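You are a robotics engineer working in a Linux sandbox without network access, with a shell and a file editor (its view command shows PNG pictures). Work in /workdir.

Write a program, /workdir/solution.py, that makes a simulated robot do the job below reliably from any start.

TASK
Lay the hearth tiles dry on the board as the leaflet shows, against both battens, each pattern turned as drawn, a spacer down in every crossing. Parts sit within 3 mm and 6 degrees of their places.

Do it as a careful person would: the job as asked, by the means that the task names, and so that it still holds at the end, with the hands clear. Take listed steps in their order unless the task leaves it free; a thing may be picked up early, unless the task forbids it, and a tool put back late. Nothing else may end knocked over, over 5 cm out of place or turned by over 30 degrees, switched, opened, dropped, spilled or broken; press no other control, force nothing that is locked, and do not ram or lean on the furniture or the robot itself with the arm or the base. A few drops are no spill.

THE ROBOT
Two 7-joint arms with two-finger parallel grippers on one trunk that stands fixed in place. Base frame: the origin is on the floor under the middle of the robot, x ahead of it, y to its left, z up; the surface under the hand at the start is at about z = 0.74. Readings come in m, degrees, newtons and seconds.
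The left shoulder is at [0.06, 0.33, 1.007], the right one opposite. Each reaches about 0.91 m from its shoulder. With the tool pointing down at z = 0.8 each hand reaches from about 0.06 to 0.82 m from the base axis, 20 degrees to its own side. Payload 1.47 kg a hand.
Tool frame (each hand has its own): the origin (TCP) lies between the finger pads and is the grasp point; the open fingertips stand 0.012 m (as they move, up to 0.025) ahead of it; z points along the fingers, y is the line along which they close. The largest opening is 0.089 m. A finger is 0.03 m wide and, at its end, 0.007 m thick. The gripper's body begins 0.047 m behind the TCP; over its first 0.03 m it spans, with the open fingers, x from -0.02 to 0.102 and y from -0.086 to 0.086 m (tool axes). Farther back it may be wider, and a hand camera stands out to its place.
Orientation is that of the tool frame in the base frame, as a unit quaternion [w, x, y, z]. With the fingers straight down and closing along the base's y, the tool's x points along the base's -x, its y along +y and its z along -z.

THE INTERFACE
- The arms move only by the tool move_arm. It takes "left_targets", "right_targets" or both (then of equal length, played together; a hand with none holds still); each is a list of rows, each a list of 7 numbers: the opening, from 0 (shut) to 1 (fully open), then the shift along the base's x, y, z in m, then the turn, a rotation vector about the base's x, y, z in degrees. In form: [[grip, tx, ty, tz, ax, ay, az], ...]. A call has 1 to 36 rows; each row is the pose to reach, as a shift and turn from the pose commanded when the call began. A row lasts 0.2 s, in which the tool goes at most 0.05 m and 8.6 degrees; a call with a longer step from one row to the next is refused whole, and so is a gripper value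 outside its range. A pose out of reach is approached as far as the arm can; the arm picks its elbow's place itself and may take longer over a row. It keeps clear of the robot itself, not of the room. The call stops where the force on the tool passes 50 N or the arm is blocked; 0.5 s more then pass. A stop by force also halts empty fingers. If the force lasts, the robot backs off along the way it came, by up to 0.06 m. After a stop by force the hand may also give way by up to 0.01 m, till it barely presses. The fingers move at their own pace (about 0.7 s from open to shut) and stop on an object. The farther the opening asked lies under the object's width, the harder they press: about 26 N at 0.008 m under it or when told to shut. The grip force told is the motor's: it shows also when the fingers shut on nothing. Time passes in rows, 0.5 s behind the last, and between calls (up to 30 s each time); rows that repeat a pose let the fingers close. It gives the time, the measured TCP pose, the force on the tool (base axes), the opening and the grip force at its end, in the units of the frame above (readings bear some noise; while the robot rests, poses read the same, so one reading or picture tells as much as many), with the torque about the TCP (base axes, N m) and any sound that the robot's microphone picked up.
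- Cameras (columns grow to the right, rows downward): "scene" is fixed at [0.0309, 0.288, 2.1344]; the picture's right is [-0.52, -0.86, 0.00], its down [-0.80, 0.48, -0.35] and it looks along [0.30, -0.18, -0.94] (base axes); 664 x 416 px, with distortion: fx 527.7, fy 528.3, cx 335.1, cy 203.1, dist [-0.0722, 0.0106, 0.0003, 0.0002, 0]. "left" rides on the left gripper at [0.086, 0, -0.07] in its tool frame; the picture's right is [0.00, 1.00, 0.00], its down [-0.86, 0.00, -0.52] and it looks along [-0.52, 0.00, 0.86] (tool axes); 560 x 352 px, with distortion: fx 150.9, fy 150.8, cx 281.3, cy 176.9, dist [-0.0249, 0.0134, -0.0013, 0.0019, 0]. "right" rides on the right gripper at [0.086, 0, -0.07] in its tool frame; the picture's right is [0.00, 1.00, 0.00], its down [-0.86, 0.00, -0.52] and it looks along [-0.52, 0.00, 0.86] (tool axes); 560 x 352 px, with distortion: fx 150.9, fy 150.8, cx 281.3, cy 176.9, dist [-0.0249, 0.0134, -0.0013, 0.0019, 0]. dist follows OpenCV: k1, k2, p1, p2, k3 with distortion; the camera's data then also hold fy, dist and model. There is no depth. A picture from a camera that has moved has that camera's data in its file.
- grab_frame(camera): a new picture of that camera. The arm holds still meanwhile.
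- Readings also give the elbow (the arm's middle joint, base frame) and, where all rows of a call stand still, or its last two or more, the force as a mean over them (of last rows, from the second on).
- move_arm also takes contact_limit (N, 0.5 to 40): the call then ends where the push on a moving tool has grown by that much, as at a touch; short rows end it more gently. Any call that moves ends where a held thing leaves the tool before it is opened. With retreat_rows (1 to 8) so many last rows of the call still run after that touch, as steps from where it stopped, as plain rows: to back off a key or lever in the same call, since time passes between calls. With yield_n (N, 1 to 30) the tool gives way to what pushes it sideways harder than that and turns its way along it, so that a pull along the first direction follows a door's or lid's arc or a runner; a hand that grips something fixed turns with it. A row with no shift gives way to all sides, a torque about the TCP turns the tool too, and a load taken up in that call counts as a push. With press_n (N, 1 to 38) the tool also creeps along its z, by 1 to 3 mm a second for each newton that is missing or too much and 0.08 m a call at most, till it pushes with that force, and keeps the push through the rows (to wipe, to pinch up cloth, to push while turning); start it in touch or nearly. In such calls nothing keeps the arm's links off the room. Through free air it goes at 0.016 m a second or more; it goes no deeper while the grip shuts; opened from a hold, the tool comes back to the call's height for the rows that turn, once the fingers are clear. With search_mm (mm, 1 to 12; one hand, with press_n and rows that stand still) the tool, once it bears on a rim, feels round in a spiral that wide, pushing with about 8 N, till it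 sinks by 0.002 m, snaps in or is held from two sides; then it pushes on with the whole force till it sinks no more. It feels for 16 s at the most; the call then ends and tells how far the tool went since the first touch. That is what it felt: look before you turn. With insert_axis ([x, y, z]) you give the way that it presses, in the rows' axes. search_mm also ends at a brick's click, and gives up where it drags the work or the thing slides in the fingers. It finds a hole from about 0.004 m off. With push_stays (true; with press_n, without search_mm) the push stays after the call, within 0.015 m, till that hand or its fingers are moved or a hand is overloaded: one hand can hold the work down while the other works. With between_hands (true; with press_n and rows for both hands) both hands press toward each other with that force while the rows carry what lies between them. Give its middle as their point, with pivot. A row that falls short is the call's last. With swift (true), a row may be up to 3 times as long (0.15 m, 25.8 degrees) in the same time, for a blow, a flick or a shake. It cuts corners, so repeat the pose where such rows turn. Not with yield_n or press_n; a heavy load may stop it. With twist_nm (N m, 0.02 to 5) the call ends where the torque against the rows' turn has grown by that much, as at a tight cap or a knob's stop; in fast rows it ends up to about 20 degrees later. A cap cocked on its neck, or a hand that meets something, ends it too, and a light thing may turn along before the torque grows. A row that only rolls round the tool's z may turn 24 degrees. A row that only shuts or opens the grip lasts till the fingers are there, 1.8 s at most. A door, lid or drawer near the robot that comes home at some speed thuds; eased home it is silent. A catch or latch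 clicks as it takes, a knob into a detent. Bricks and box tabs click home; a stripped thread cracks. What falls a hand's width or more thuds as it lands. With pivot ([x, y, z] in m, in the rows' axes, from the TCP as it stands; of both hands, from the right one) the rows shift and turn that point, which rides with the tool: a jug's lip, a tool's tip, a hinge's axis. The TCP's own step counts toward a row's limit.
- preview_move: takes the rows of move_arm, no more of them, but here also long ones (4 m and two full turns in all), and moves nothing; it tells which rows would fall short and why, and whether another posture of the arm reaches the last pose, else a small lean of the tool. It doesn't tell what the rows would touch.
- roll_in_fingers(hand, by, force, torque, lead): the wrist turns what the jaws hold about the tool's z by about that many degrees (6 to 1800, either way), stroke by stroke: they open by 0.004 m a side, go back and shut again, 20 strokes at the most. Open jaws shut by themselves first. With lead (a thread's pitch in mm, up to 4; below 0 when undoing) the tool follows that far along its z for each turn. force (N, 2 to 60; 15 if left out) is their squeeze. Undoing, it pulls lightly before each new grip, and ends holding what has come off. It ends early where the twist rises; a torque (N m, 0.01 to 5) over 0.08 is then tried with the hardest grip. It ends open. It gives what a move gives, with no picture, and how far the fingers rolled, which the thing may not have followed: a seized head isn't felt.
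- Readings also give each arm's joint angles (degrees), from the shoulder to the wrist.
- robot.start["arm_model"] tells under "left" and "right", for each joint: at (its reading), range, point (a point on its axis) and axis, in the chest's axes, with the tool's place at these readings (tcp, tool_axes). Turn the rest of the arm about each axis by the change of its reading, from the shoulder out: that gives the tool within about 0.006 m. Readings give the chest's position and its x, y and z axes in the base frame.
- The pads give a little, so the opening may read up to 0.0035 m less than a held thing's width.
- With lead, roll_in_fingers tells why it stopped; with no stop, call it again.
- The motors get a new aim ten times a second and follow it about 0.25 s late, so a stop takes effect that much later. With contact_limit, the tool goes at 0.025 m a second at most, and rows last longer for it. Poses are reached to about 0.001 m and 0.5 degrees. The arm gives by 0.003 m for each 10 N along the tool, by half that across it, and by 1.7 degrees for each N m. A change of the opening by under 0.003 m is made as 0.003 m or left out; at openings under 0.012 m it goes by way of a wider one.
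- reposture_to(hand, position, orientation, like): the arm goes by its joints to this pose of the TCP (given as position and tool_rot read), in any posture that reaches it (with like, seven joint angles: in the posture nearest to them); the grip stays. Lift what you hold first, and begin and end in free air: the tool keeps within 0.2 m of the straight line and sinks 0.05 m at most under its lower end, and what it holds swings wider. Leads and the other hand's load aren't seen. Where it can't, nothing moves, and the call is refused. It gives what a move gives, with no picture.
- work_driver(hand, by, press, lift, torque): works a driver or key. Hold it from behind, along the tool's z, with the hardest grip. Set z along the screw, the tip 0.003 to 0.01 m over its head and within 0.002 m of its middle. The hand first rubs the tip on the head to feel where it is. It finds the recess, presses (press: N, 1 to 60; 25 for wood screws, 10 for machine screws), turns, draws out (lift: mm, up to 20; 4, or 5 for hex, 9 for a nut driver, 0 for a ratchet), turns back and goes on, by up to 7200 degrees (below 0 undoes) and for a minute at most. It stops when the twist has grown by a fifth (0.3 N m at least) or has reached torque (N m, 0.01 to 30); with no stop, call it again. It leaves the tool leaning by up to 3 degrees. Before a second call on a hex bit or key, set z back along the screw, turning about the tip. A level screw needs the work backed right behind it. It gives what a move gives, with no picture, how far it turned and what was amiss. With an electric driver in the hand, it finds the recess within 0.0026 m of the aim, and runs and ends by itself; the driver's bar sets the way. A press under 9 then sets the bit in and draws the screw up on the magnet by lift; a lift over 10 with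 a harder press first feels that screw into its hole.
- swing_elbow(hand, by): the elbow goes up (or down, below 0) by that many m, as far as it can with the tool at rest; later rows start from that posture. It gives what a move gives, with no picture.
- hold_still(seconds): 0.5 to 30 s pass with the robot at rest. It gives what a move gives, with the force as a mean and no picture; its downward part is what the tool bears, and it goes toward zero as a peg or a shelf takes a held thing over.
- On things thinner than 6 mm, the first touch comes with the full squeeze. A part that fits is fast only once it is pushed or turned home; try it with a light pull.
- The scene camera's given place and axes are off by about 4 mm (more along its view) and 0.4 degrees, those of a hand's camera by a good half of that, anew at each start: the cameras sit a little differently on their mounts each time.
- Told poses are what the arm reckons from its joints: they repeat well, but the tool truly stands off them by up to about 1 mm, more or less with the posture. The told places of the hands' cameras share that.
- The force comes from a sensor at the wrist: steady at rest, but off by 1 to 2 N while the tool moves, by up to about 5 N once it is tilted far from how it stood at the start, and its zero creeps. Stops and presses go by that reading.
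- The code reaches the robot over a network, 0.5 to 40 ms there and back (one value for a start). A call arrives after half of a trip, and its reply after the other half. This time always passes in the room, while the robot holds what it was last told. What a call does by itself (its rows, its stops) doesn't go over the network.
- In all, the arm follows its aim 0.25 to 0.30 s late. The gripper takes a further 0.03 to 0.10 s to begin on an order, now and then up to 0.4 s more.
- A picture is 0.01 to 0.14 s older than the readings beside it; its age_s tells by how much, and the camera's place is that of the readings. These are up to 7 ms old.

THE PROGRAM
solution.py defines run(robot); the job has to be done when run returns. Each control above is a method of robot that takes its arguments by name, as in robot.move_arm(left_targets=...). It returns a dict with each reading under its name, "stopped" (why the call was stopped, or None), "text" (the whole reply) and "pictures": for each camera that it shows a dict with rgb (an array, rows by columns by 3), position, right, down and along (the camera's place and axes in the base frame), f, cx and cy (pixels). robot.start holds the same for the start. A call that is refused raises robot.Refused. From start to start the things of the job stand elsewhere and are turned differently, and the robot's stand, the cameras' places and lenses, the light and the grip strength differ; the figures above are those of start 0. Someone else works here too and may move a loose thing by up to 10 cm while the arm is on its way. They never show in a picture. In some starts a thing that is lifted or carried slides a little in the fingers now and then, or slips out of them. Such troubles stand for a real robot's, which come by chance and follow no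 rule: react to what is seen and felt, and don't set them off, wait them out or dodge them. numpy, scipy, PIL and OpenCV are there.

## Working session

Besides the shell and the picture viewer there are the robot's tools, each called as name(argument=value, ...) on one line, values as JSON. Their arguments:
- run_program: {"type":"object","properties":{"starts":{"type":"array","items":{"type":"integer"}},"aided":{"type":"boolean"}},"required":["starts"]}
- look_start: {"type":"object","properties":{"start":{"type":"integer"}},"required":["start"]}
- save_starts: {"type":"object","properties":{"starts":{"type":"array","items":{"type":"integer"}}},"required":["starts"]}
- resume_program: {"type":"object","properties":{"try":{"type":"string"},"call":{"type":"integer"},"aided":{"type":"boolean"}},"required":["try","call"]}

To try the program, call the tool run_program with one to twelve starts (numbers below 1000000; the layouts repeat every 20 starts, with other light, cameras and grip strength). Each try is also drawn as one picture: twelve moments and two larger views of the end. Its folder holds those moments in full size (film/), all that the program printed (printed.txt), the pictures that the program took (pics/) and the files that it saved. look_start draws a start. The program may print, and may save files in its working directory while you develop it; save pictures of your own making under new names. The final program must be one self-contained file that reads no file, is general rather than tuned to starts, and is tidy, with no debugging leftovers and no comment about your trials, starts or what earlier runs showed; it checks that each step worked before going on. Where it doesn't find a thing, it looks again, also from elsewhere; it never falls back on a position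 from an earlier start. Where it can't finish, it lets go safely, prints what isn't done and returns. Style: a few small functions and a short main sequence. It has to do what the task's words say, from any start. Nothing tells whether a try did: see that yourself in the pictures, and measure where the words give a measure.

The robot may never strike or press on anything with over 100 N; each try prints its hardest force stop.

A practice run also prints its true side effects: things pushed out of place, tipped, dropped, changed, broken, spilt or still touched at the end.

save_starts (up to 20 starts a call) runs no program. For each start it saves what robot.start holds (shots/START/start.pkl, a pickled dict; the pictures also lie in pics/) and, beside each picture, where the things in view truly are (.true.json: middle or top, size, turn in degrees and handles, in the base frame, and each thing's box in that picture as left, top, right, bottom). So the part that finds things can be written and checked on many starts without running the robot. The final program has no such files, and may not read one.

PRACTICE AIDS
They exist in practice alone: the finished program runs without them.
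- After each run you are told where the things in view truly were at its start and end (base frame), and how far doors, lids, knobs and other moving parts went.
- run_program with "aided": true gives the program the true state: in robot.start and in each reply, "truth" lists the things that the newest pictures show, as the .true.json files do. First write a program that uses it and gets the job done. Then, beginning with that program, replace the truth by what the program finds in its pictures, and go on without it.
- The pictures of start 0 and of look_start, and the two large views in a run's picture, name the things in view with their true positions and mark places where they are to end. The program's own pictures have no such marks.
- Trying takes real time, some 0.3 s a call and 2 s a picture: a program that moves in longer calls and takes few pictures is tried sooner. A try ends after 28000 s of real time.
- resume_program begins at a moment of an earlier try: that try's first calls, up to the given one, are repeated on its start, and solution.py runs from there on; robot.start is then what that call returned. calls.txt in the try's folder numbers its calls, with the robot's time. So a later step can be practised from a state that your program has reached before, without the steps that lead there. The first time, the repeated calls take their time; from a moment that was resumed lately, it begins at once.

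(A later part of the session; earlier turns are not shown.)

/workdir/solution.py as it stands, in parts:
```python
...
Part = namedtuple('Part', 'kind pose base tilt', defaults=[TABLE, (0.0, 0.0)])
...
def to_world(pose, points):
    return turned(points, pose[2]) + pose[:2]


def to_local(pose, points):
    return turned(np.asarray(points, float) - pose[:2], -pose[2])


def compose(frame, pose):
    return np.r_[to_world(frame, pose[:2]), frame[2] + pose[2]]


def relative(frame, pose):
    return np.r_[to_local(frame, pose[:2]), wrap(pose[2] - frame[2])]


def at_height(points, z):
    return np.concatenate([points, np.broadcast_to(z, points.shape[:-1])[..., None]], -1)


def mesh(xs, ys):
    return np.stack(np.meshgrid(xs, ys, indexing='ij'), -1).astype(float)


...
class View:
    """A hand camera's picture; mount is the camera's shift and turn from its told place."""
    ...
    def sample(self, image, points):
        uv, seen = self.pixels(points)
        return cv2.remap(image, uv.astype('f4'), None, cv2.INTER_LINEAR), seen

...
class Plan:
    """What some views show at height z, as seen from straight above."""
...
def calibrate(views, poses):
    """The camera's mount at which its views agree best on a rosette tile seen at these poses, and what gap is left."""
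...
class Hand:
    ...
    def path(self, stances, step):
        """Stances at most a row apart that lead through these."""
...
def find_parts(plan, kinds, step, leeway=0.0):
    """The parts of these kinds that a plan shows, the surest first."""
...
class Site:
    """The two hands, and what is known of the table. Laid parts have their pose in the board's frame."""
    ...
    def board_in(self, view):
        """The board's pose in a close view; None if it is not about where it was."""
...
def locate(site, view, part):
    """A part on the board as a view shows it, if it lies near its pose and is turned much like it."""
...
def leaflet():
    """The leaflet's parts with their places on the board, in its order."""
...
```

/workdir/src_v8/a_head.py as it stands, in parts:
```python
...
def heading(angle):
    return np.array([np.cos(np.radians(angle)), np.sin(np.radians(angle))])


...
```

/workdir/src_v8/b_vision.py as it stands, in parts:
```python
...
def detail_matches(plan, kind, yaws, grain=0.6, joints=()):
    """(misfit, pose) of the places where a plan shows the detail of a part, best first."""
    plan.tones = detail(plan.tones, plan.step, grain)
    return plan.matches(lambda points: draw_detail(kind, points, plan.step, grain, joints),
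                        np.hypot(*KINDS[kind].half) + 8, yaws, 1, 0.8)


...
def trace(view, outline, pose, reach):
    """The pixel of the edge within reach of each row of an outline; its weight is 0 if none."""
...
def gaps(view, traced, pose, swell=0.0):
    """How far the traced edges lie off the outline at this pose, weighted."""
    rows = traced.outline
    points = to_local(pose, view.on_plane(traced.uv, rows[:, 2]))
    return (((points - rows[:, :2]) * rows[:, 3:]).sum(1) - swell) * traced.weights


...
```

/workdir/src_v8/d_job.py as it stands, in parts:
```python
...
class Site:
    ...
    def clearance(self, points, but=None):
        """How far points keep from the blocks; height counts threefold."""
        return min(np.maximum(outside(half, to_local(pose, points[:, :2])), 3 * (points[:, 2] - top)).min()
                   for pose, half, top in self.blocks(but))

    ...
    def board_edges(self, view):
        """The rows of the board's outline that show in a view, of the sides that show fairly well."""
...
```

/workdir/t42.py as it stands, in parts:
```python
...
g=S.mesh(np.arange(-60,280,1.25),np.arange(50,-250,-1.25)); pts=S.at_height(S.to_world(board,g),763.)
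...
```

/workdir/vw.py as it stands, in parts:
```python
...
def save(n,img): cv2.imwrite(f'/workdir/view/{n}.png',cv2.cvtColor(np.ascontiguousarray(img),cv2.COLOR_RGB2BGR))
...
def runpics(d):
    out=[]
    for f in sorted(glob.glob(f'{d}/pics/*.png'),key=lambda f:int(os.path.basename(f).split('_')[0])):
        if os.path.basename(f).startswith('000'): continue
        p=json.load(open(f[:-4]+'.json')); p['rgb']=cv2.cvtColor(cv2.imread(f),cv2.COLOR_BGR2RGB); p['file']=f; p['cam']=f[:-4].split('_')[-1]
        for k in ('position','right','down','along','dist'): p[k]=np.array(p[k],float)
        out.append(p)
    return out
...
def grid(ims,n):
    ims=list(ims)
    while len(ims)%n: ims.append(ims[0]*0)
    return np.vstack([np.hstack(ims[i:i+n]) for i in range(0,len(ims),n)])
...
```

View /workdir/view/x.png

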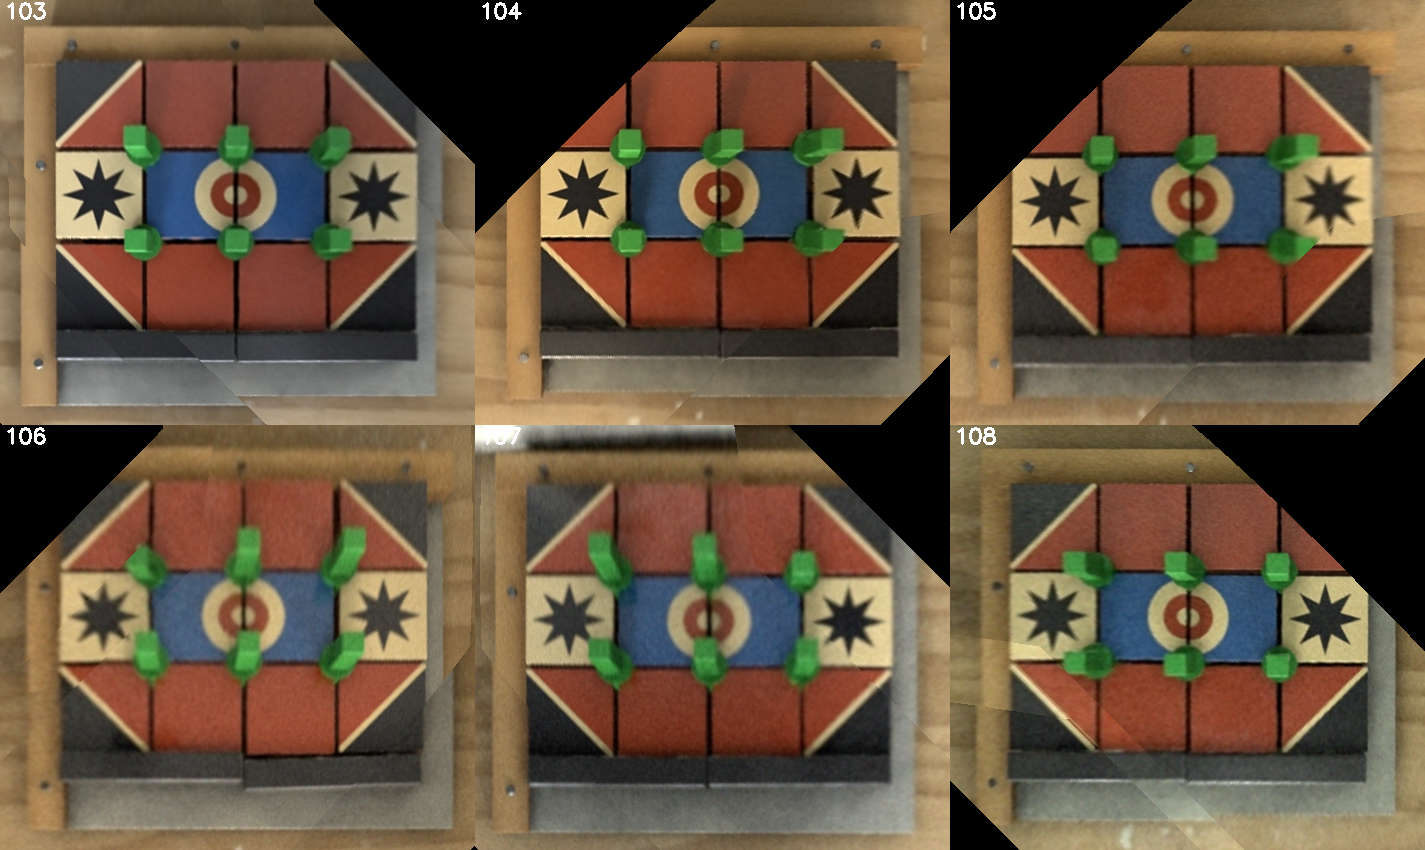

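View /workdir/runs/068_start106/film.png

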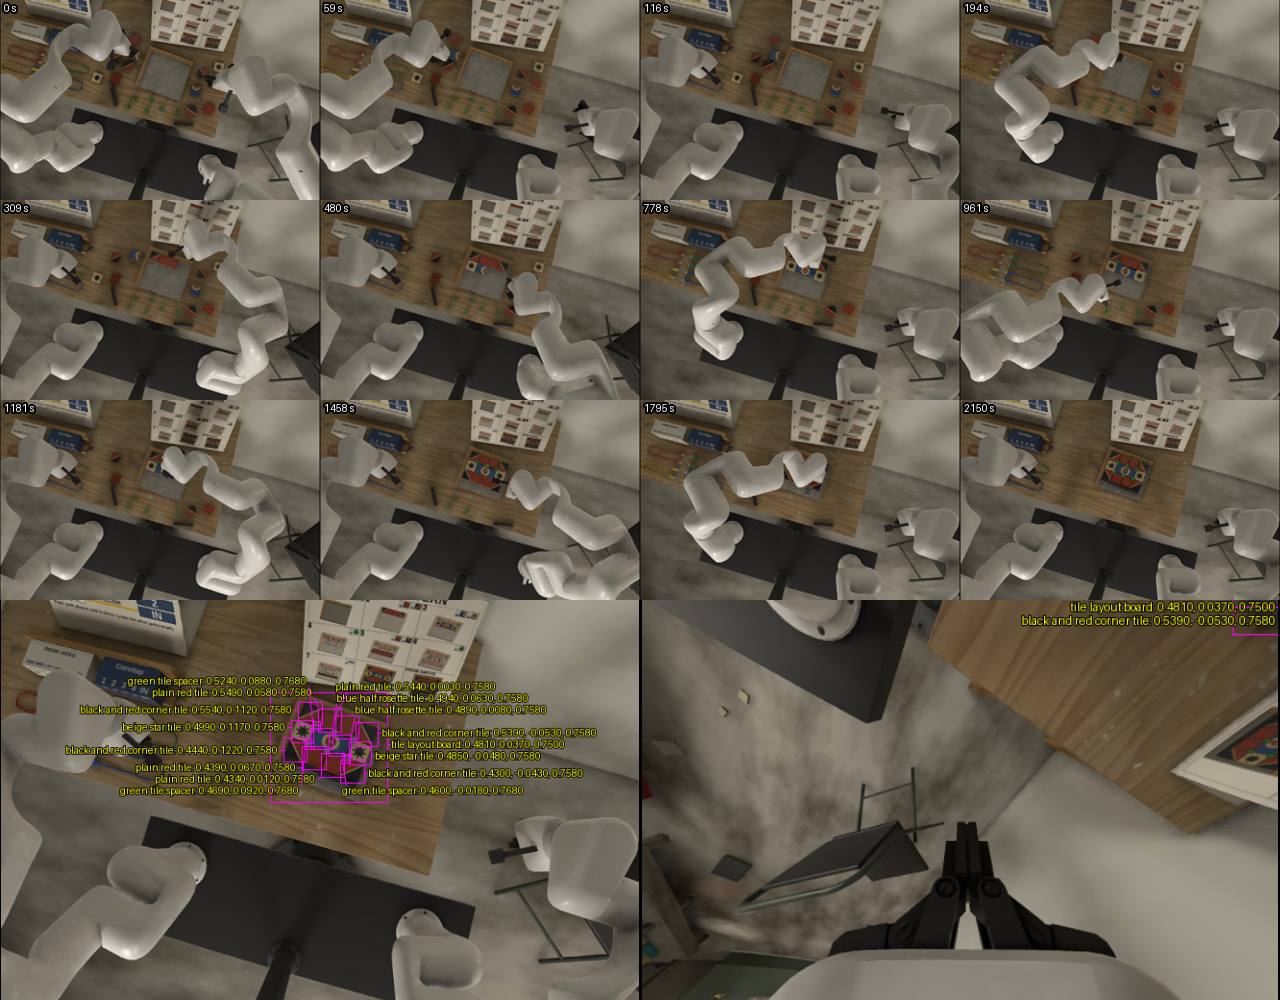

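```bash
cd /workdir && cat > t46.py <<'EOF'
"""python t46.py DIR x,y,yaw n : the strips in the last n pictures that see them from near"""
import sys
from vw import *
import solution as S
d=sys.argv[1]; mid=np.array(eval(sys.argv[2]),float); n=int(sys.argv[3])
board=S.compose(mid,np.r_[-S.BOARD_MIDDLE,0])
P=runpics(d)[-n:]
ims=[]
for i,p in enumerate(P):
    v=S.View(p,np.zeros(6)); g=S.mesh(np.arange(-15,235,0.35),np.arange(-135,-200,-0.35))
    c,seen=v.sample(v.rgb,S.at_height(S.to_world(board,g),766.))
    im=(c*seen[...,None]*190/np.percentile(c,95)).transpose(1,0,2).clip(0,255).astype('u1').copy()
    cv2.putText(im,f'{i-n} {S.to_local(board,v.eye[:2]).round()}',(4,14),0,0.5,(255,255,255),1)
    ims.append(im)
save('x',grid(ims,2))
EOF
python t46.py runs/068_start106 481,37,-95 8; awk '{print}' runs/068_start106/calls.txt | head -5; wc -l runs/068_start106/calls.txt
```

```text
1 2.1 s reposture_to
2 3.6 s reposture_to
3 5.4 s move_arm
4 5.4 s grab_frame
5 8.4 s move_arm
1120 runs/068_start106/calls.txt
```

View /workdir/view/x.png

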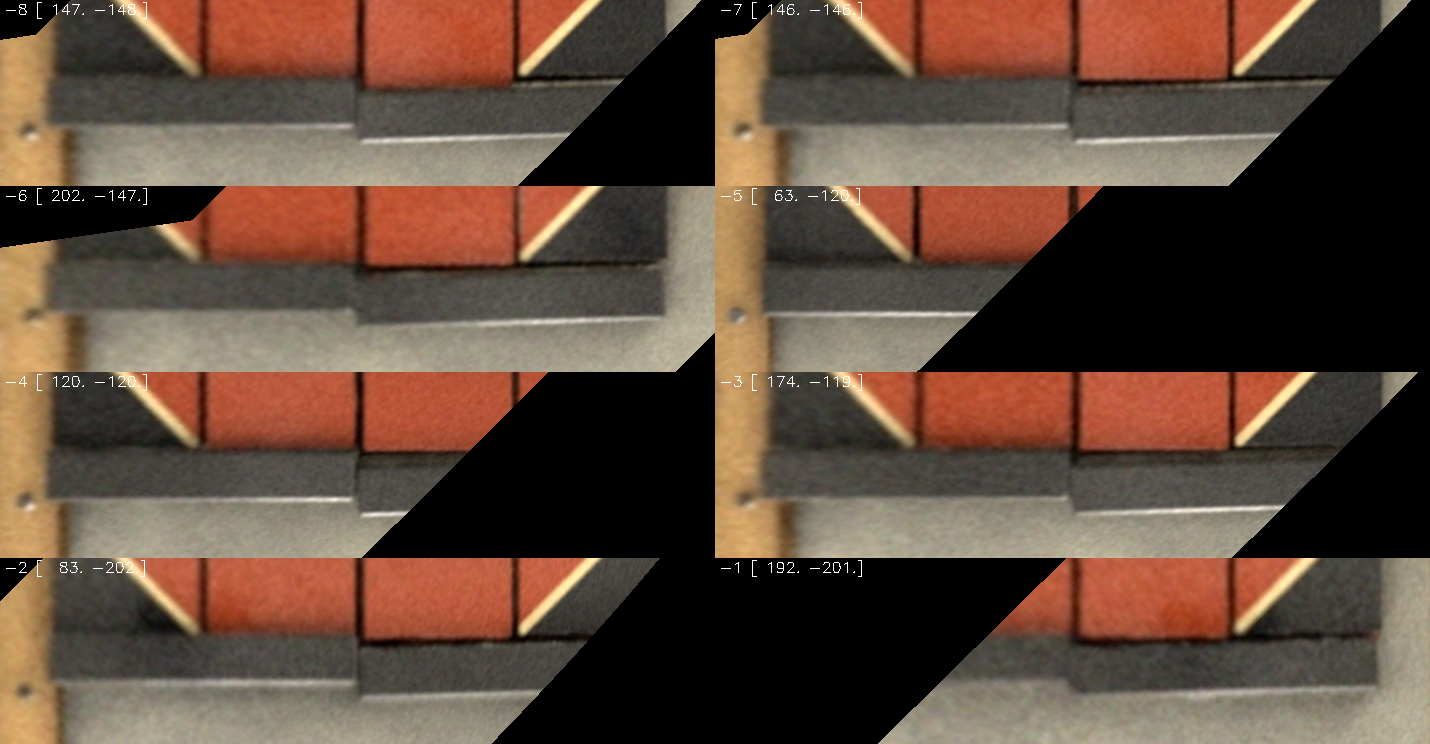

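```bash
cd /workdir && cat vw.py | head -60; cat t42.py; cat src/z_debug.py
```

```text
import pickle, cv2, numpy as np, sys
def load(s): return pickle.load(open(f'/workdir/shots/{s}/start.pkl','rb'))
def save(n,img): cv2.imwrite(f'/workdir/view/{n}.png',cv2.cvtColor(np.ascontiguousarray(img),cv2.COLOR_RGB2BGR))
import json
def truth(s):
    th={}
    for c in ['scene','left','right']:
        for t in json.load(open(f'/workdir/shots/{s}/pics/000_{c}.true.json'))['things']:
            th[(t['name'],tuple(t['centre']))]=t
    return list(th.values())
import glob, os
def runpics(d):
    out=[]
    for f in sorted(glob.glob(f'{d}/pics/*.png'),key=lambda f:int(os.path.basename(f).split('_')[0])):
        if os.path.basename(f).startswith('000'): continue
        p=json.load(open(f[:-4]+'.json')); p['rgb']=cv2.cvtColor(cv2.imread(f),cv2.COLOR_BGR2RGB); p['file']=f; p['cam']=f[:-4].split('_')[-1]
        for k in ('position','right','down','along','dist'): p[k]=np.array(p[k],float)
        out.append(p)
    return out
def dataset(s):
    d=[x for x in sorted(glob.glob(f'/workdir/runs/*_start{s}')) if os.path.exists(x+'/log.json')][0]
    L=json.load(open(d+'/log.json')); P=runpics(d)
    for p,(h,l) in zip(P,L['log']): p['label']=l
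    return P,L['truth']
def grid(ims,n):
    ims=list(ims)
    while len(ims)%n: ims.append(ims[0]*0)
    return np.vstack([np.hstack(ims[i:i+n]) for i in range(0,len(ims),n)])
def records(run):
    d=glob.glob(f'/workdir/runs/{run:03d}_*') if isinstance(run,int) else [run]
    R=[r for f in sorted(glob.glob(d[0]+'/records*.pkl')) for r in pickle.load(open(f,'rb'))]
    for r in R:
        if r['picture']['rgb'].ndim<3: r['picture']['rgb']=cv2.imdecode(r['picture']['rgb'],1)
    return R
def rview(r):
    import solution as S
    return S.View(r['picture'],r['mount'],r['rise'])
def up(im,k=2): return cv2.resize(im,None,fx=k,fy=k,interpolation=cv2.INTER_CUBIC)
def rec(run,s): return records(f'/workdir/runs/{run:03d}_start{s}')
def boardview(r,z=763.,step=0.4,lo=(-35,-220),hi=(250,35)):
    import solution as S
    v=rview(r); g=S.mesh(np.arange(lo[0],hi[0],step),np.arange(hi[1],lo[1],-step))
    im,seen=v.sample(v.rgb,S.at_height(S.to_world(r['board'],g),z))
    return (im*seen[...,None]).transpose(1,0,2).clip(0,255).astype('u1').copy()
def rsite(r):
    import solution as S
    site=S.Site.__new__(S.Site); site.hand=type("H",(),dict(board=r["board"],name=r["hand"]))(); site.laid=[S.Part(*p) for p in r['laid']]; site.loose=[S.Part(*p) for p in r.get('loose',[])]; site.landed=None
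    return site
import sys
from vw import *
import solution as S
d=sys.argv[1]; mid=np.array(eval(sys.argv[2]),float); lo,hi,k=map(int,sys.argv[3:6])
P=[p for p in runpics(d) if lo<=int(os.path.basename(p['file']).split('_')[0])<=hi][::k]
board=S.compose(mid,np.r_[-S.BOARD_MIDDLE,0]); ims=[]
g=S.mesh(np.arange(-60,280,1.25),np.arange(50,-250,-1.25)); pts=S.at_height(S.to_world(board,g),763.)
for p in P:
    v=S.View(p,np.zeros(6)); c,seen=v.sample(v.rgb,pts); im=(c*seen[...,None]).transpose(1,0,2)
    im=(im*1.2).clip(0,255).astype('u1').copy(); cv2.putText(im,os.path.basename(p['file'])[:-4],(4,18),0,0.6,(255,255,255),2); ims.append(im)
save('x',grid(ims,7))


import sys
np.set_printoptions(precision=2, suppress=True, linewidth=200)
COUNT = [0]
def log(*a):
    print(f'[{COUNT[0]}]', *[f'{x:.2f}' if isinstance(x, (float, np.floating)) else x for x in a], file=open('log.txt', 'a'))
MISFIT = [0]; SLIPPED = [False]
TALL = [None]
def debug_keep(tall): TALL[0] = tall
def debug_survey(site, plan):
    tall = TALL[0]
    img = np.clip(128 + plan.tones[..., [0, 2, 1]] * [200, 110, -200], 0, 255).astype('u1')
    img[tall] //= 2
    img = np.ascontiguousarray(img)
    for part in site.loose:
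        pts = (to_world(part.pose, np.array(KINDS[part.kind].half) * [[1, 1], [1, -1], [-1, -1], [-1, 1]]) - FIELD[0]) / plan.step
        cv2.polylines(img, [pts[:, ::-1].astype('i4')], True, (255, 255, 0))
    for pose, half, top in site.fixtures:
        cv2.polylines(img, [((to_world(pose, half * [[1, 1], [1, -1], [-1, -1], [-1, 1]]) - FIELD[0]) / plan.step)[:, ::-1].astype('i4')], True, (255, 0, 0))
    cv2.imwrite(f'survey{COUNT[0]}.png', img[::-1, ::-1, ::-1])
    log('  table', site.table, site.to_edge(np.array([[300., 0]])), min(site.to_edge(p.pose[:2]) for p in site.loose) if site.loose else 0)
    log('survey', site.board, {k: sum(p.kind == k for p in site.loose) for k in KINDS}, [(np.round(p[:2] - h - to_world(site.board, BOARD_MIDDLE)), 2 * h) for p, h, t in site.fixtures])
def debug_end(site):
    for y in (-50, 50):
        record(site, site.look(site.hand, to_world(site.board, BOARD_MIDDLE + (0, y)), site.board[2] + 90, 930), 'end', None, None, None)
def debug_view(hand, label):
    hand.view(); log('  pic', label)
RECORDS = []; LAST = [None]
def record(site, view, label, kind, pose, place):
    import pickle
    h = site.hand
    pic = {k: v for k, v in view.picture.items()}; pic['rgb'] = cv2.imencode('.png', pic['rgb'])[1]
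    RECORDS.append(dict(call=COUNT[0], label=label, kind=kind, pose=None if pose is None else np.array(pose), place=None if place is None else np.array(place), board=site.board.copy(), mount=h.mount.copy(), rise=h.rise, hand=h.name,
        joints=list(h.joints), stance=h.stance, position=h.position.copy(), opening=h.opening, hands={k.name: (k.mount, k.rise, k.board) for k in site.hands}, vacant=list(site.spots), picture=pic, truth=LAST[0], laid=[tuple(p) for p in site.laid], loose=[tuple(p) for p in site.loose]))
KEY = {'red': 'plain', 'corner': 'black and', 'spacer': 'spacer', 'blue': 'blue', 'star': 'star', 'strip': 'strip'}
def true_near(spot, kind):
    T = [t for t in LAST[0] or [] if KEY[kind] in t['name'] and np.linalg.norm(np.array(t['centre'][:2]) * 1000 - spot) < 60]
    return [([round(1000 * c) for c in t['centre']], t['yaw'], t.get('tilt')) for t in T]
def true_error(site, kind, place):
    T = LAST[0] or []
    B = [t for t in T if 'board' in t['name']]
    if not B: return ''
    mid = np.array(B[0]['centre'][:2]) * 1000
    E = [place[:2] - (turned(np.array(t['centre'][:2]) * 1000 - mid, -site.board[2]) + BOARD_MIDDLE) for t in T if t is not B[0]]
    e = min(E, key=np.linalg.norm, default=np.array([99, 99]))
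    return f'true {e.round(1)}' if np.linalg.norm(e) < 20 else ''
def dump():
    import pickle
    for i in range(0, len(RECORDS), 80): pickle.dump(RECORDS[i:i + 80], open(f'records{i:04d}.pkl', 'wb'))
class Spy:
    def __init__(s, robot): s.r = robot; s.start = robot.start; s.Refused = robot.Refused
    def __getattr__(s, name):
        f = getattr(s.r, name)
        def g(**kw):
            COUNT[0] += 1
            r = f(**kw)
            if name == 'grab_frame': LAST[0] = r.get('truth')
            if r.get('stopped') and not kw.get('contact_limit'): log('STOP', r['stopped'][:110])
            if r.get('stopped') and 'changed by as much' not in str(r['stopped']) and kw.get('contact_limit'): log('STOP', r['stopped'])
            if r.get('stopped') and 'left the tool' in str(r['stopped']): SLIPPED[0] = True
            if 'sound' in r['text'] or 'heard' in r['text']: log('SOUND', [l for l in r['text'].split('\n') if 'sound' in l or 'heard' in l])
            return r
        return g
_run = run
def run(robot):
    try:
        _run(Spy(robot))
    finally:
        dump()

DROPS = False
```

```bash
cd /workdir && cat > t47.py <<'EOF'
"""Calibrated views of a final-build try."""
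import numpy as np, os
from vw import *
import solution as S
def mounts(P):
    out={}
    for cam in('left','right'):
        Q=[p for p in P if p['cam']==cam]
        z=[round(p['position'][2]*1000,-1) for p in Q]
        pat=[g[3] for g in S.GAUGE_VIEWS]
        i=[i for i in range(len(Q)-9) if z[i:i+9]==pat][0]
        V=[S.View(p,np.zeros(6)) for p in Q[i:i+9]]; spot=V[0].eye[:2]
        poses=[S.find_parts(S.Plan([v],spot-60,spot+60,751,1.5),['blue'],7.5,0.15)[0].pose for v in V]
        out[cam]=S.calibrate(V,poses)[0]
    return out
def num(p): return int(os.path.basename(p['file']).split('_')[0])
def fake(board,laid=()):
    site=S.Site.__new__(S.Site); site.hand=type("H",(),dict(board=board))(); site.laid=list(laid); site.loose=[]; site.landed=None
    return site
if __name__=='__main__':
    np.set_printoptions(precision=2,suppress=True)
    P=runpics('runs/068_start106'); M=mounts(P); print(M)
    board=S.compose(np.array([481,37,-95.]),np.r_[-S.BOARD_MIDDLE,0])
    L=[S.Part(k,p,S.SEAT if k=='spacer' else S.SLAB) for k,p in S.leaflet()]
    for p in P[-24:]:
        v=S.View(p,M[p['cam']]); site=fake(board,L); b=site.board_in(v)
        if b is not None: site.hand.board=b
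        out=[]
        for part in L[-2:]:
            s=S.locate(site,v,part); out.append(None if s is None else s.pose-part.pose)
        print(num(p),p['cam'],S.to_local(board,v.eye[:2]).round(),None if b is None else S.relative(board,b),out)
EOF
python t47.py; python t42.py runs/068_start106 481,37,-95 330 420 2; ls runs/068_start106/pics | tail -3
```

```text
{'left': array([ 1.  , -0.9 ,  1.19,  0.35, -0.24, -0.01]), 'right': array([-3.09, -1.81,  4.34,  0.38,  0.07, -0.  ])}
1119 right [ 134. -189.] [-0.15  0.94 -0.14] [None, array([ 1.96,  2.43, -0.27])]
1125 right [ 134. -202.] [ 0.65  1.38 -0.31] [None, array([0.01, 1.56, 0.27])]
1129 left [ 35. -37.] [ 0.36 -0.45 -0.08] [None, None]
1131 left [ 90. -38.] [ 0.   -0.15 -0.09] [None, None]
1133 left [146. -37.] [-0.14  0.3  -0.12] [None, None]
1135 left [201. -37.] [-0.1   0.71 -0.43] [None, None]
1137 left [ 35. -93.] [ 0.36 -0.69 -0.12] [None, None]
1139 left [ 91. -92.] [ 0.98 -0.12 -0.31] [None, None]
1141 left [146. -92.] [-0.54 -1.23  0.09] [array([0.5, 2.5, 0.1]), None]
1143 left [201. -93.] [-0.8  -1.49  0.27] [array([-1.51,  2.36,  0.02]), None]
1145 left [ 63. -65.] [ 0.4  -0.45 -0.11] [None, None]
1147 left [119. -65.] [ 0.19 -0.2  -0.19] [None, None]
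1149 left [174. -64.] [-1.04 -1.81  0.3 ] [array([-0.03,  2.3 ,  0.42]), None]
1151 left [  36. -148.] [ 0.2  -1.17 -0.15] [None, None]
1153 left [  91. -148.] [-0.88 -1.54  0.15] [array([0.91, 3.12, 0.42]), None]
1156 left [ 147. -148.] [-0.81 -1.37  0.15] [array([0.36, 2.64, 0.23]), None]
1167 left [ 146. -149.] [-0.44 -1.31  0.08] [array([0.81, 2.62, 0.25]), None]
1174 left [ 145. -147.] [-0.53 -1.18  0.05] [array([0.58, 2.41, 0.35]), None]
1176 left [ 201. -147.] [-1.32 -0.5   0.17] [array([ 1.41,  1.54, -0.06]), array([ 1.  , -1.61,  1.8 ])]
1178 left [  62. -121.] [ 0.57 -1.06 -0.2 ] [None, None]
1180 left [ 119. -120.] [-0.67 -1.38  0.02] [array([1.02, 2.72, 0.27]), None]
1182 left [ 174. -120.] [-0.42 -1.18  0.12] [array([0.43, 2.35, 0.23]), None]
1184 left [  82. -203.] [-1.   -1.28  0.16] [array([ 1.09,  3.77, -0.1 ]), None]
1186 left [ 191. -202.] [-0.91 -0.6   0.1 ] [None, array([-0.56, -0.38,  1.58])]
958_left.png
964_left.json
964_left.png
```

```bash
cd /workdir && python - <<'EOF'
from t47 import *
P=runpics('runs/068_start106'); print(len(P)); print([num(p) for p in P[-110:]])
EOF
python t42.py runs/068_start106 481,37,-95 960 1135 1; python -c "
import cv2; print(cv2.imread('/workdir/view/x.png').shape)"
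```

```text
189
[358, 364, 374, 379, 385, 445, 447, 455, 462, 472, 474, 476, 483, 542, 544, 551, 553, 556, 558, 560, 566, 592, 598, 604, 663, 665, 672, 680, 688, 690, 692, 699, 708, 715, 720, 726, 732, 738, 740, 746, 753, 760, 766, 770, 775, 783, 789, 795, 797, 802, 809, 816, 822, 826, 832, 839, 845, 851, 911, 913, 920, 927, 935, 937, 939, 946, 953, 958, 964, 1022, 1029, 1031, 1033, 1041, 1044, 1048, 1054, 1061, 1067, 1073, 1080, 1087, 1094, 1100, 1105, 1113, 1119, 1125, 1129, 1131, 1133, 1135, 1137, 1139, 1141, 1143, 1145, 1147, 1149, 1151, 1153, 1156, 1167, 1174, 1176, 1178, 1180, 1182, 1184, 1186]
(960, 1904, 3)
```

View /workdir/view/x.png

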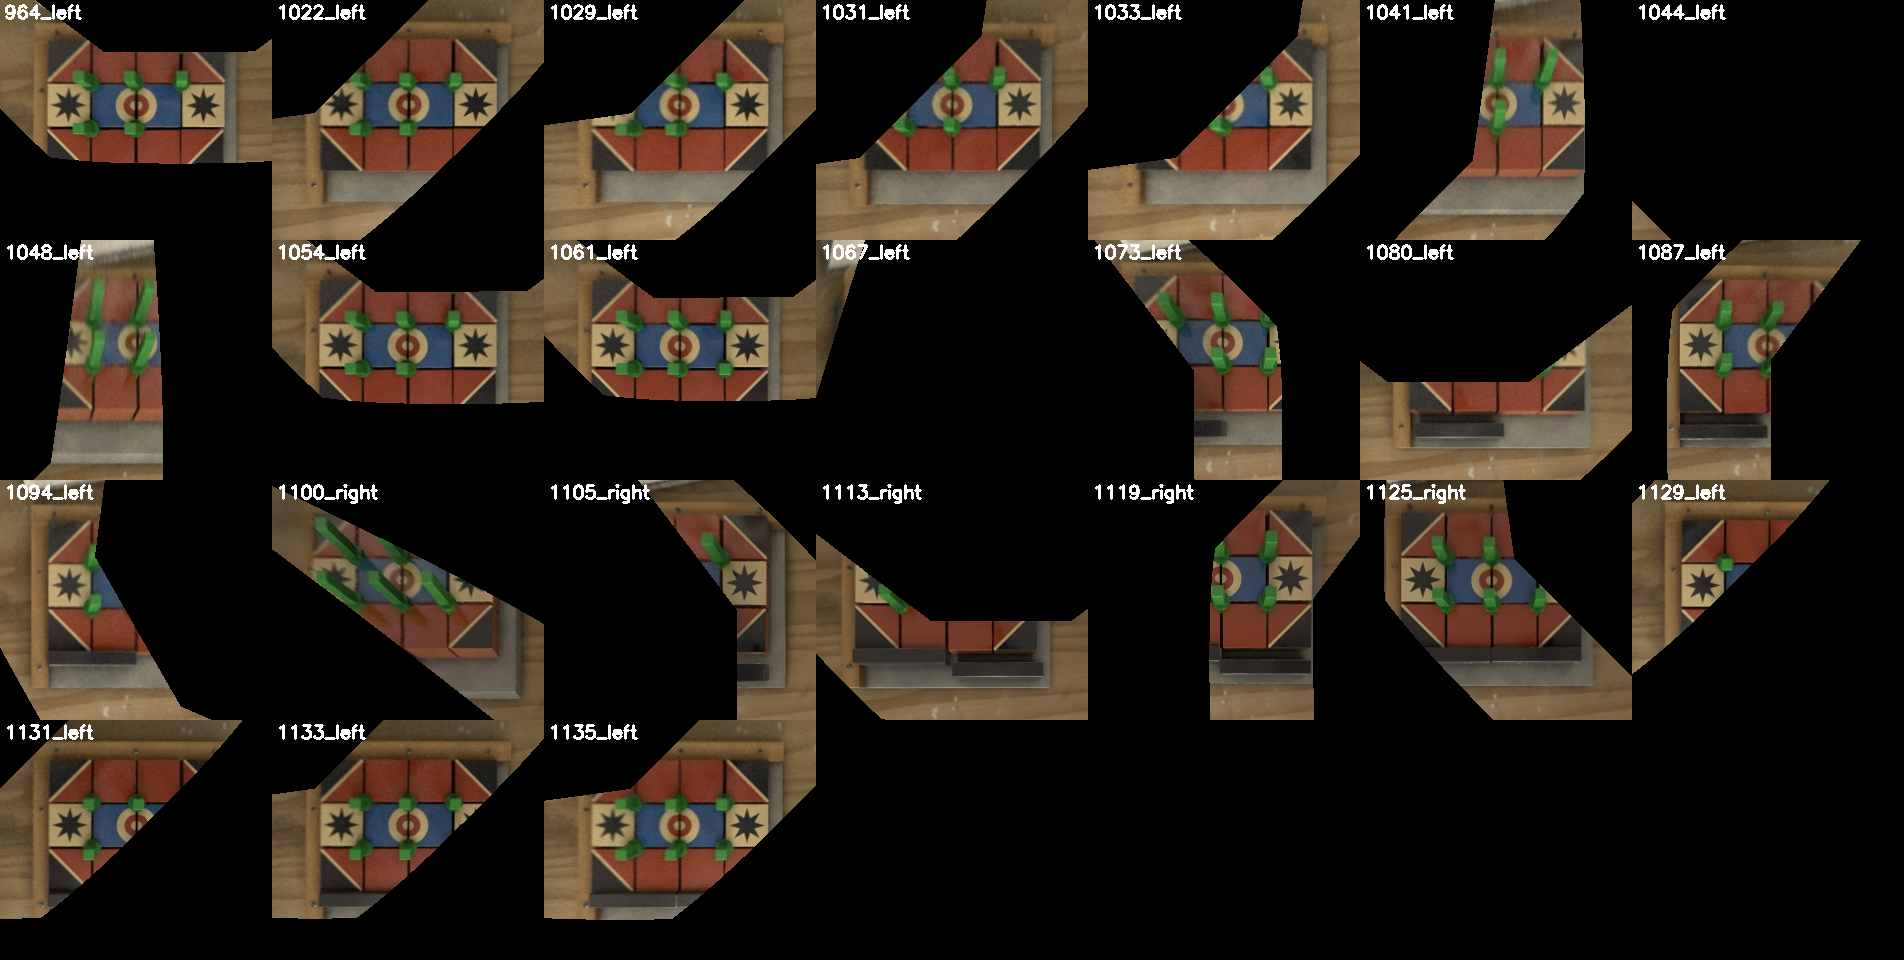

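```bash
cd /workdir && cat > t48.py <<'EOF'
from t47 import *
np.set_printoptions(precision=2,suppress=True)
P=runpics('runs/068_start106'); M=mounts(P)
board=S.compose(np.array([481,37,-95.]),np.r_[-S.BOARD_MIDDLE,0])
L=[S.Part(k,p,S.SEAT if k=='spacer' else S.SLAB) for k,p in S.leaflet()]
ims=[]
for p in P:
    if num(p) not in (1125,1141,1153,1156,1167,1174): continue
    v=S.View(p,M[p['cam']]); site=fake(board,L)
    part=L[13]; s=S.locate(site,v,part)
    print(num(p),part.kind,part.pose,None if s is None else s.pose-part.pose)
    world=S.compose(board,part.pose)
    plan=S.Plan([v],world[:2]-62,world[:2]+62,763,0.6)
    joints=[side for side in range(0,360,90) if site.clearance(S.at_height(S.to_world(world,[S.heading(side)*43]),S.SLAB+3))<4]
    print('  ',joints,[(round(float(m),2),S.relative(world,q)) for m,q in S.detail_matches(plan,part.kind,world[2]+np.arange(-12,12.1,1.2),joints=joints)[:4]])
    g=S.mesh(np.arange(80,200,0.27),np.arange(-90,-195,-0.27))
    c,seen=v.sample(v.rgb,S.at_height(S.to_world(board,g),763.))
    im=(c*seen[...,None]*190/np.percentile(c,95)).transpose(1,0,2).clip(0,255).astype('u1').copy()
    cv2.putText(im,f'{num(p)}',(4,14),0,0.5,(255,255,255),1); ims.append(im)
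save('x',grid(ims,3))
EOF
python t48.py; sed -n 1080,1120p runs/068_start106/calls.txt | tr '\n' ';'
```

```text
1125 red [ 136.4 -136.4    0. ] [0.06 1.61 0.  ]
   [0, 90, 180, 270] [(0.62, array([0.06, 1.61, 0.  ])), (0.63, array([ -0.04, -11.05,   0.  ])), (0.64, array([ -0.01, -18.27,  -1.2 ])), (0.67, array([-55.35,   1.58,   0.  ]))]
1141 red [ 136.4 -136.4    0. ] [0.16 0.42 0.  ]
   [0, 90, 180, 270] [(0.62, array([0.16, 0.42, 0.  ])), (0.66, array([-55.19,  -0.21,   0.  ])), (0.7, array([ 0.35, -8.6 ,  0.  ])), (0.75, array([ -0.4 , -20.71,  -2.4 ]))]
1153 red [ 136.4 -136.4    0. ] [0.11 1.01 0.  ]
   [0, 90, 180, 270] [(0.63, array([0.11, 1.01, 0.  ])), (0.67, array([-55.24,   0.39,   0.  ])), (0.67, array([ 0.25, -7.41,  0.  ])), (0.68, array([  0.01, -11.64,   0.  ]))]
1156 red [ 136.4 -136.4    0. ] [0.11 1.01 0.  ]
   [0, 90, 180, 270] [(0.64, array([0.11, 1.01, 0.  ])), (0.67, array([ -0.09, -10.45,   0.  ])), (0.69, array([-55.84,   0.33,   1.2 ])), (0.69, array([ -0.5 , -19.52,  -1.2 ]))]
1167 red [ 136.4 -136.4    0. ] [-0.12 -3.22  0.  ]
   [0, 90, 180, 270] [(0.53, array([-0.12, -3.22,  0.  ])), (0.66, array([  0.38, -15.83,   0.  ])), (0.68, array([  0.52, -24.25,   1.2 ])), (0.69, array([-55.84,   0.33,   1.2 ]))]
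1174 red [ 136.4 -136.4    0. ] [-0.33 -0.83  1.2 ]
   [0, 90, 180, 270] [(0.51, array([-0.33, -0.83,  1.2 ])), (0.69, array([-55.84,   0.33,   1.2 ])), (0.71, array([ -0.11, -17.07,   0.  ])), (0.71, array([  0.12, -12.84,   0.  ]))]
1080 2091.4 s grab_frame;1081 2093.0 s move_arm;1082 2093.1 s grab_frame;1083 2095.2 s move_arm;1084 2095.2 s grab_frame;1085 2096.8 s move_arm;1086 2096.9 s grab_frame;1087 2098.5 s move_arm;1088 2098.6 s grab_frame;1089 2100.7 s move_arm;1090 2107.6 s move_arm;1091 2108.5 s move_arm;1092 2109.8 s move_arm;1093 2111.0 s move_arm;1094 2112.3 s move_arm;1095 2113.5 s move_arm;1096 2117.0 s move_arm;1097 2117.9 s reposture_to;1098 2121.0 s move_arm;1099 2121.1 s grab_frame;1100 2123.2 s move_arm;1101 2130.2 s move_arm;1102 2131.1 s move_arm;1103 2132.4 s move_arm;1104 2133.8 s move_arm;1105 2135.3 s move_arm;1106 2135.4 s grab_frame;1107 2137.3 s move_arm;1108 2137.3 s grab_frame;1109 2139.5 s move_arm;1110 2139.5 s grab_frame;1111 2141.2 s move_arm;1112 2141.2 s grab_frame;1113 2142.7 s move_arm;1114 2142.8 s grab_frame;1115 2144.7 s move_arm;1116 2144.7 s grab_frame;1117 2146.2 s move_arm;1118 2146.2 s grab_frame;1119 2149.2 s move_arm;1120 2150.0 s reposture_to;
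```

View /workdir/view/x.png

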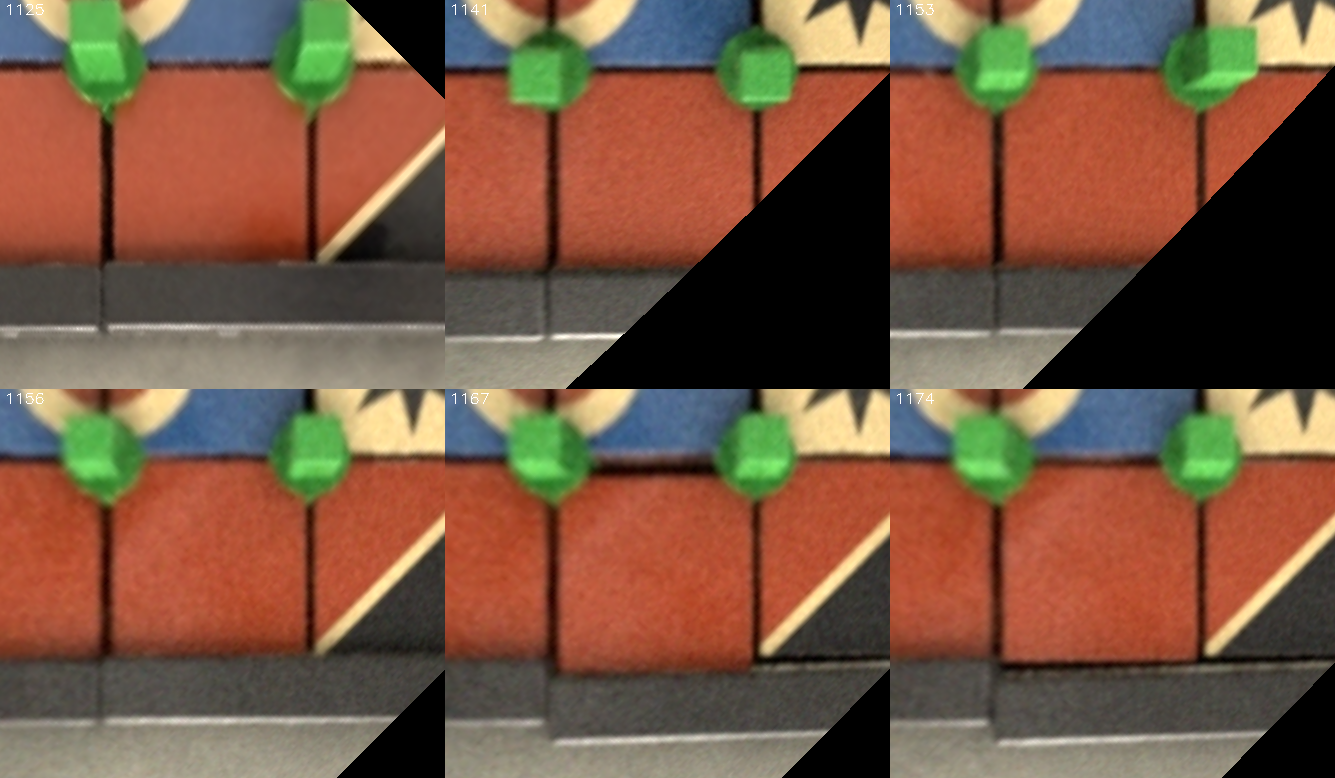

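```bash
cd /workdir && cat > t49.py <<'EOF'
from t47 import *
np.set_printoptions(precision=2,suppress=True,linewidth=200)
P=runpics('runs/068_start106'); M=mounts(P)
board=S.compose(np.array([481,37,-95.]),np.r_[-S.BOARD_MIDDLE,0])
L=[S.Part(k,p,S.SEAT if k=='spacer' else S.SLAB) for k,p in S.leaflet()]
ims=[]
for p in P:
    if num(p) not in (1125,1131,1133,1141,1147,1153,1156,1184): continue
    v=S.View(p,M[p['cam']]); site=fake(board,L)
    rows=site.board_edges(v); t=S.trace(v,rows,board,3.5); e=S.gaps(v,t,board)/np.maximum(t.weights,1e-6)
    print(num(p),S.to_local(board,v.eye[:2]).round(),{a:(int(k.sum()),round(float(np.median(e[k])),2)) for a in(0,90,180,270) for k in [(rows[:,3:]@S.heading(a)>.5)&(t.weights>0)] if k.any()})
    g=S.mesh(np.arange(60,250,0.27),np.arange(-160,-225,-0.27))
    c,seen=v.sample(v.rgb,S.at_height(S.to_world(board,g),752.))
    im=(c*seen[...,None]*190/np.percentile(c,95)).transpose(1,0,2).clip(0,255).astype('u1').copy()
    cv2.putText(im,f'{num(p)}',(4,14),0,0.5,(255,255,255),1); y=int(48/.27); im[y,::12]=(0,255,255); im[::12,int(178/.27)]=(0,255,255); ims.append(im)
save('x',grid(ims,2))
EOF
python t49.py; grep -n "log(" src/e_steps.py src/d_job.py; ls runs | tr '\n' ' '; df -h /workdir | tail -1
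```

```text
1125 [ 134. -202.] {0: (7, 0.3), 90: (16, 1.88), 270: (20, 0.13)}
1131 [ 90. -38.] {90: (27, -0.28), 180: (25, 0.17)}
1133 [146. -37.] {90: (23, -0.02), 180: (18, 0.27)}
1141 [146. -92.] {0: (8, -0.48), 90: (16, -0.77), 180: (13, 0.28), 270: (12, 1.22)}
1147 [119. -65.] {90: (22, -0.58), 180: (18, 0.2)}
1153 [  91. -148.] {0: (7, -1.41), 90: (13, -1.66), 180: (12, -0.14), 270: (12, 0.85)}
1156 [ 147. -148.] {0: (15, -1.0), 90: (10, -1.48), 180: (5, -0.11), 270: (19, 0.71)}
1184 [  82. -203.] {0: (13, -1.43), 90: (5, -1.82), 180: (6, -0.39), 270: (18, 0.4)}
src/e_steps.py:38:        if moved > 6 or agreed < 0.6: log('  inspect', kind, pose, moved, agreed)
src/e_steps.py:55:    log('  lies', [(round(float(m), 2), middle_of(p).round(0).tolist(), round(float(p.pose[2])), round(float(np.hypot(*p.tilt)))) for m, p in lies[:1]], true_near(spot, kind))
src/e_steps.py:154:        log('  grip', hand.opening)
src/e_steps.py:180:    log('  DRAG', hand.name, part.kind, shift, hand.stance[:2] - end[:2])
src/e_steps.py:251:    log('  STAND UP', hand.name, width, lean, finger_room(site, take, part, width), _, '|', take, put, sideways_cost(site, hand, put, part), hand.wrist(put), hand.hub(put))
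src/e_steps.py:255:    log('  stood', hand.position[2] - put[2], hand.opening, hand.joints)
src/e_steps.py:274:    log('  ROLL', put, put_cost(put), hand.position[2] - put[2])
src/e_steps.py:291:    log('  choice', hand.name, _, grip_stance(grip, part), finger_room(site, grip_stance(grip, part), part, grip_width(kind)))
src/e_steps.py:337:    if abs(height - 1) > 1.2: log('  down', height, hand.opening)
src/e_steps.py:382:        log('  NOT SEEN', part.kind, MISFIT[0])
src/e_steps.py:409:    if hand.stopped or abs(turn) > 3: log('  push', hand.name, axis, *way, 'from', short, turn, MISFIT[0], 'STOPPED' * hand.stopped)
src/e_steps.py:440:        log('  LAID', (place - part.pose)[:2], turn, MISFIT[0], true_error(site, kind, place))
src/e_steps.py:460:            log('  crossing', turned((crossing - world)[:2], -site.board[2]), _)
src/e_steps.py:479:        if shift == (0, 0) or height < 8: log('  insert', PECKS.index(shift), shift, height)
src/e_steps.py:503:            log('  OPEN', part.kind, shift, true_error(site, part.kind, part.pose))
src/e_steps.py:522:    log('  SEATED', *misplaced(part, place), MISFIT[0], height)
src/e_steps.py:538:        log('  CHECK', part.kind, (part.pose - seen.pose)[:2], turn, MISFIT[0], true_error(site, part.kind, part.pose))
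src/e_steps.py:573:            log('TROUBLE', sys.exc_info()[1])
src/e_steps.py:601:    log(kind, place)
src/d_job.py:147:            if hand.wound_up: log('  UNFOLD', hand.name, hand.joints)
src/d_job.py:149:            if hand.wound_up: log('  STILL WOUND', hand.name, hand.joints)
src/d_job.py:186:        log('  find_board', [round(float(f[0]), 2) for f in fits])
src/d_job.py:202:            if agreed < 0.8 or abs(relative(self.board, board)).max() > 1.5: log('  board', self.hand.name, relative(self.board, board), agreed, len(rows))
src/d_job.py:205:        log('  BOARD not seen', len(rows))
src/d_job.py:251:        log('gauge', hand.name, hand.rise, mount, doubt)
002_start10 003_start10 004_start10 005_start10 006_start1 007_start0 007_start16 008_start1 008_start10 008_start17 008_start19 008_start2 008_start3 008_start4 008_start5 008_start6 008_start7 008_start8 008_start9 009_start0 010_start0 011_start0 012_start0 013_start0 014_start1 015_start0 015_start2 015_start3 015_start4 016_start4 017_start4 018_start1 019_start0 020_start0 021_start0 022_start0 022_start1 023_start2 024_start10 024_start17 024_start4 025_start10 025_start4 026_start10 026_start4 027_start10 027_start8 028_start8 029_start10 030_start10 032_start10 033_start10 034_start10 035_start8 036_start21 036_start22 036_start36 036_start39 037_start39 038_start40 038_start43 038_start45 038_start46 038_start47 038_start49 038_start51 038_start52 039_start36 039_start45 039_start49 039_start51 040_start51 041_start44 041_start48 041_start53 041_start54 041_start55 041_start57 041_start58 041_start71 042_start52 042_start55 042_start57 043_start46 043_start50 043_start52 043_start57 044_start60 044_start61 044_start62 044_start63 044_start64 044_start65 045_start66 045_start67 045_start70 045_start75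 045_start77 045_start91 046_start68 046_start69 046_start72 046_start73 046_start74 046_start76 046_start78 046_start79 047_start69 047_start70 047_start79 047_start80 047_start81 047_start82 047_start83 047_start91 048_start84 048_start85 048_start86 048_start87 048_start88 048_start89 049_start90 049_start92 049_start93 049_start94 049_start95 049_start96 050_start90 051_start90 052_start90 053_start90 054_start90 055_start90 056_start90 057_start90 058_start85 058_start88 058_start90 058_start93 059_start84 059_start85 059_start88 059_start93 060_start93 061_start93 062_start85 062_start86 062_start89 062_start93 063_start84 063_start86 063_start89 064_start85 064_start87 064_start92 065_start85 066_start85 066_start87 066_start88 066_start94 067_start100 067_start101 067_start102 067_start97 067_start98 067_start99 068_start103 068_start104 068_start105 068_start106 068_start107 068_start108 /dev/vda        252G   10G   72G  13% /
```

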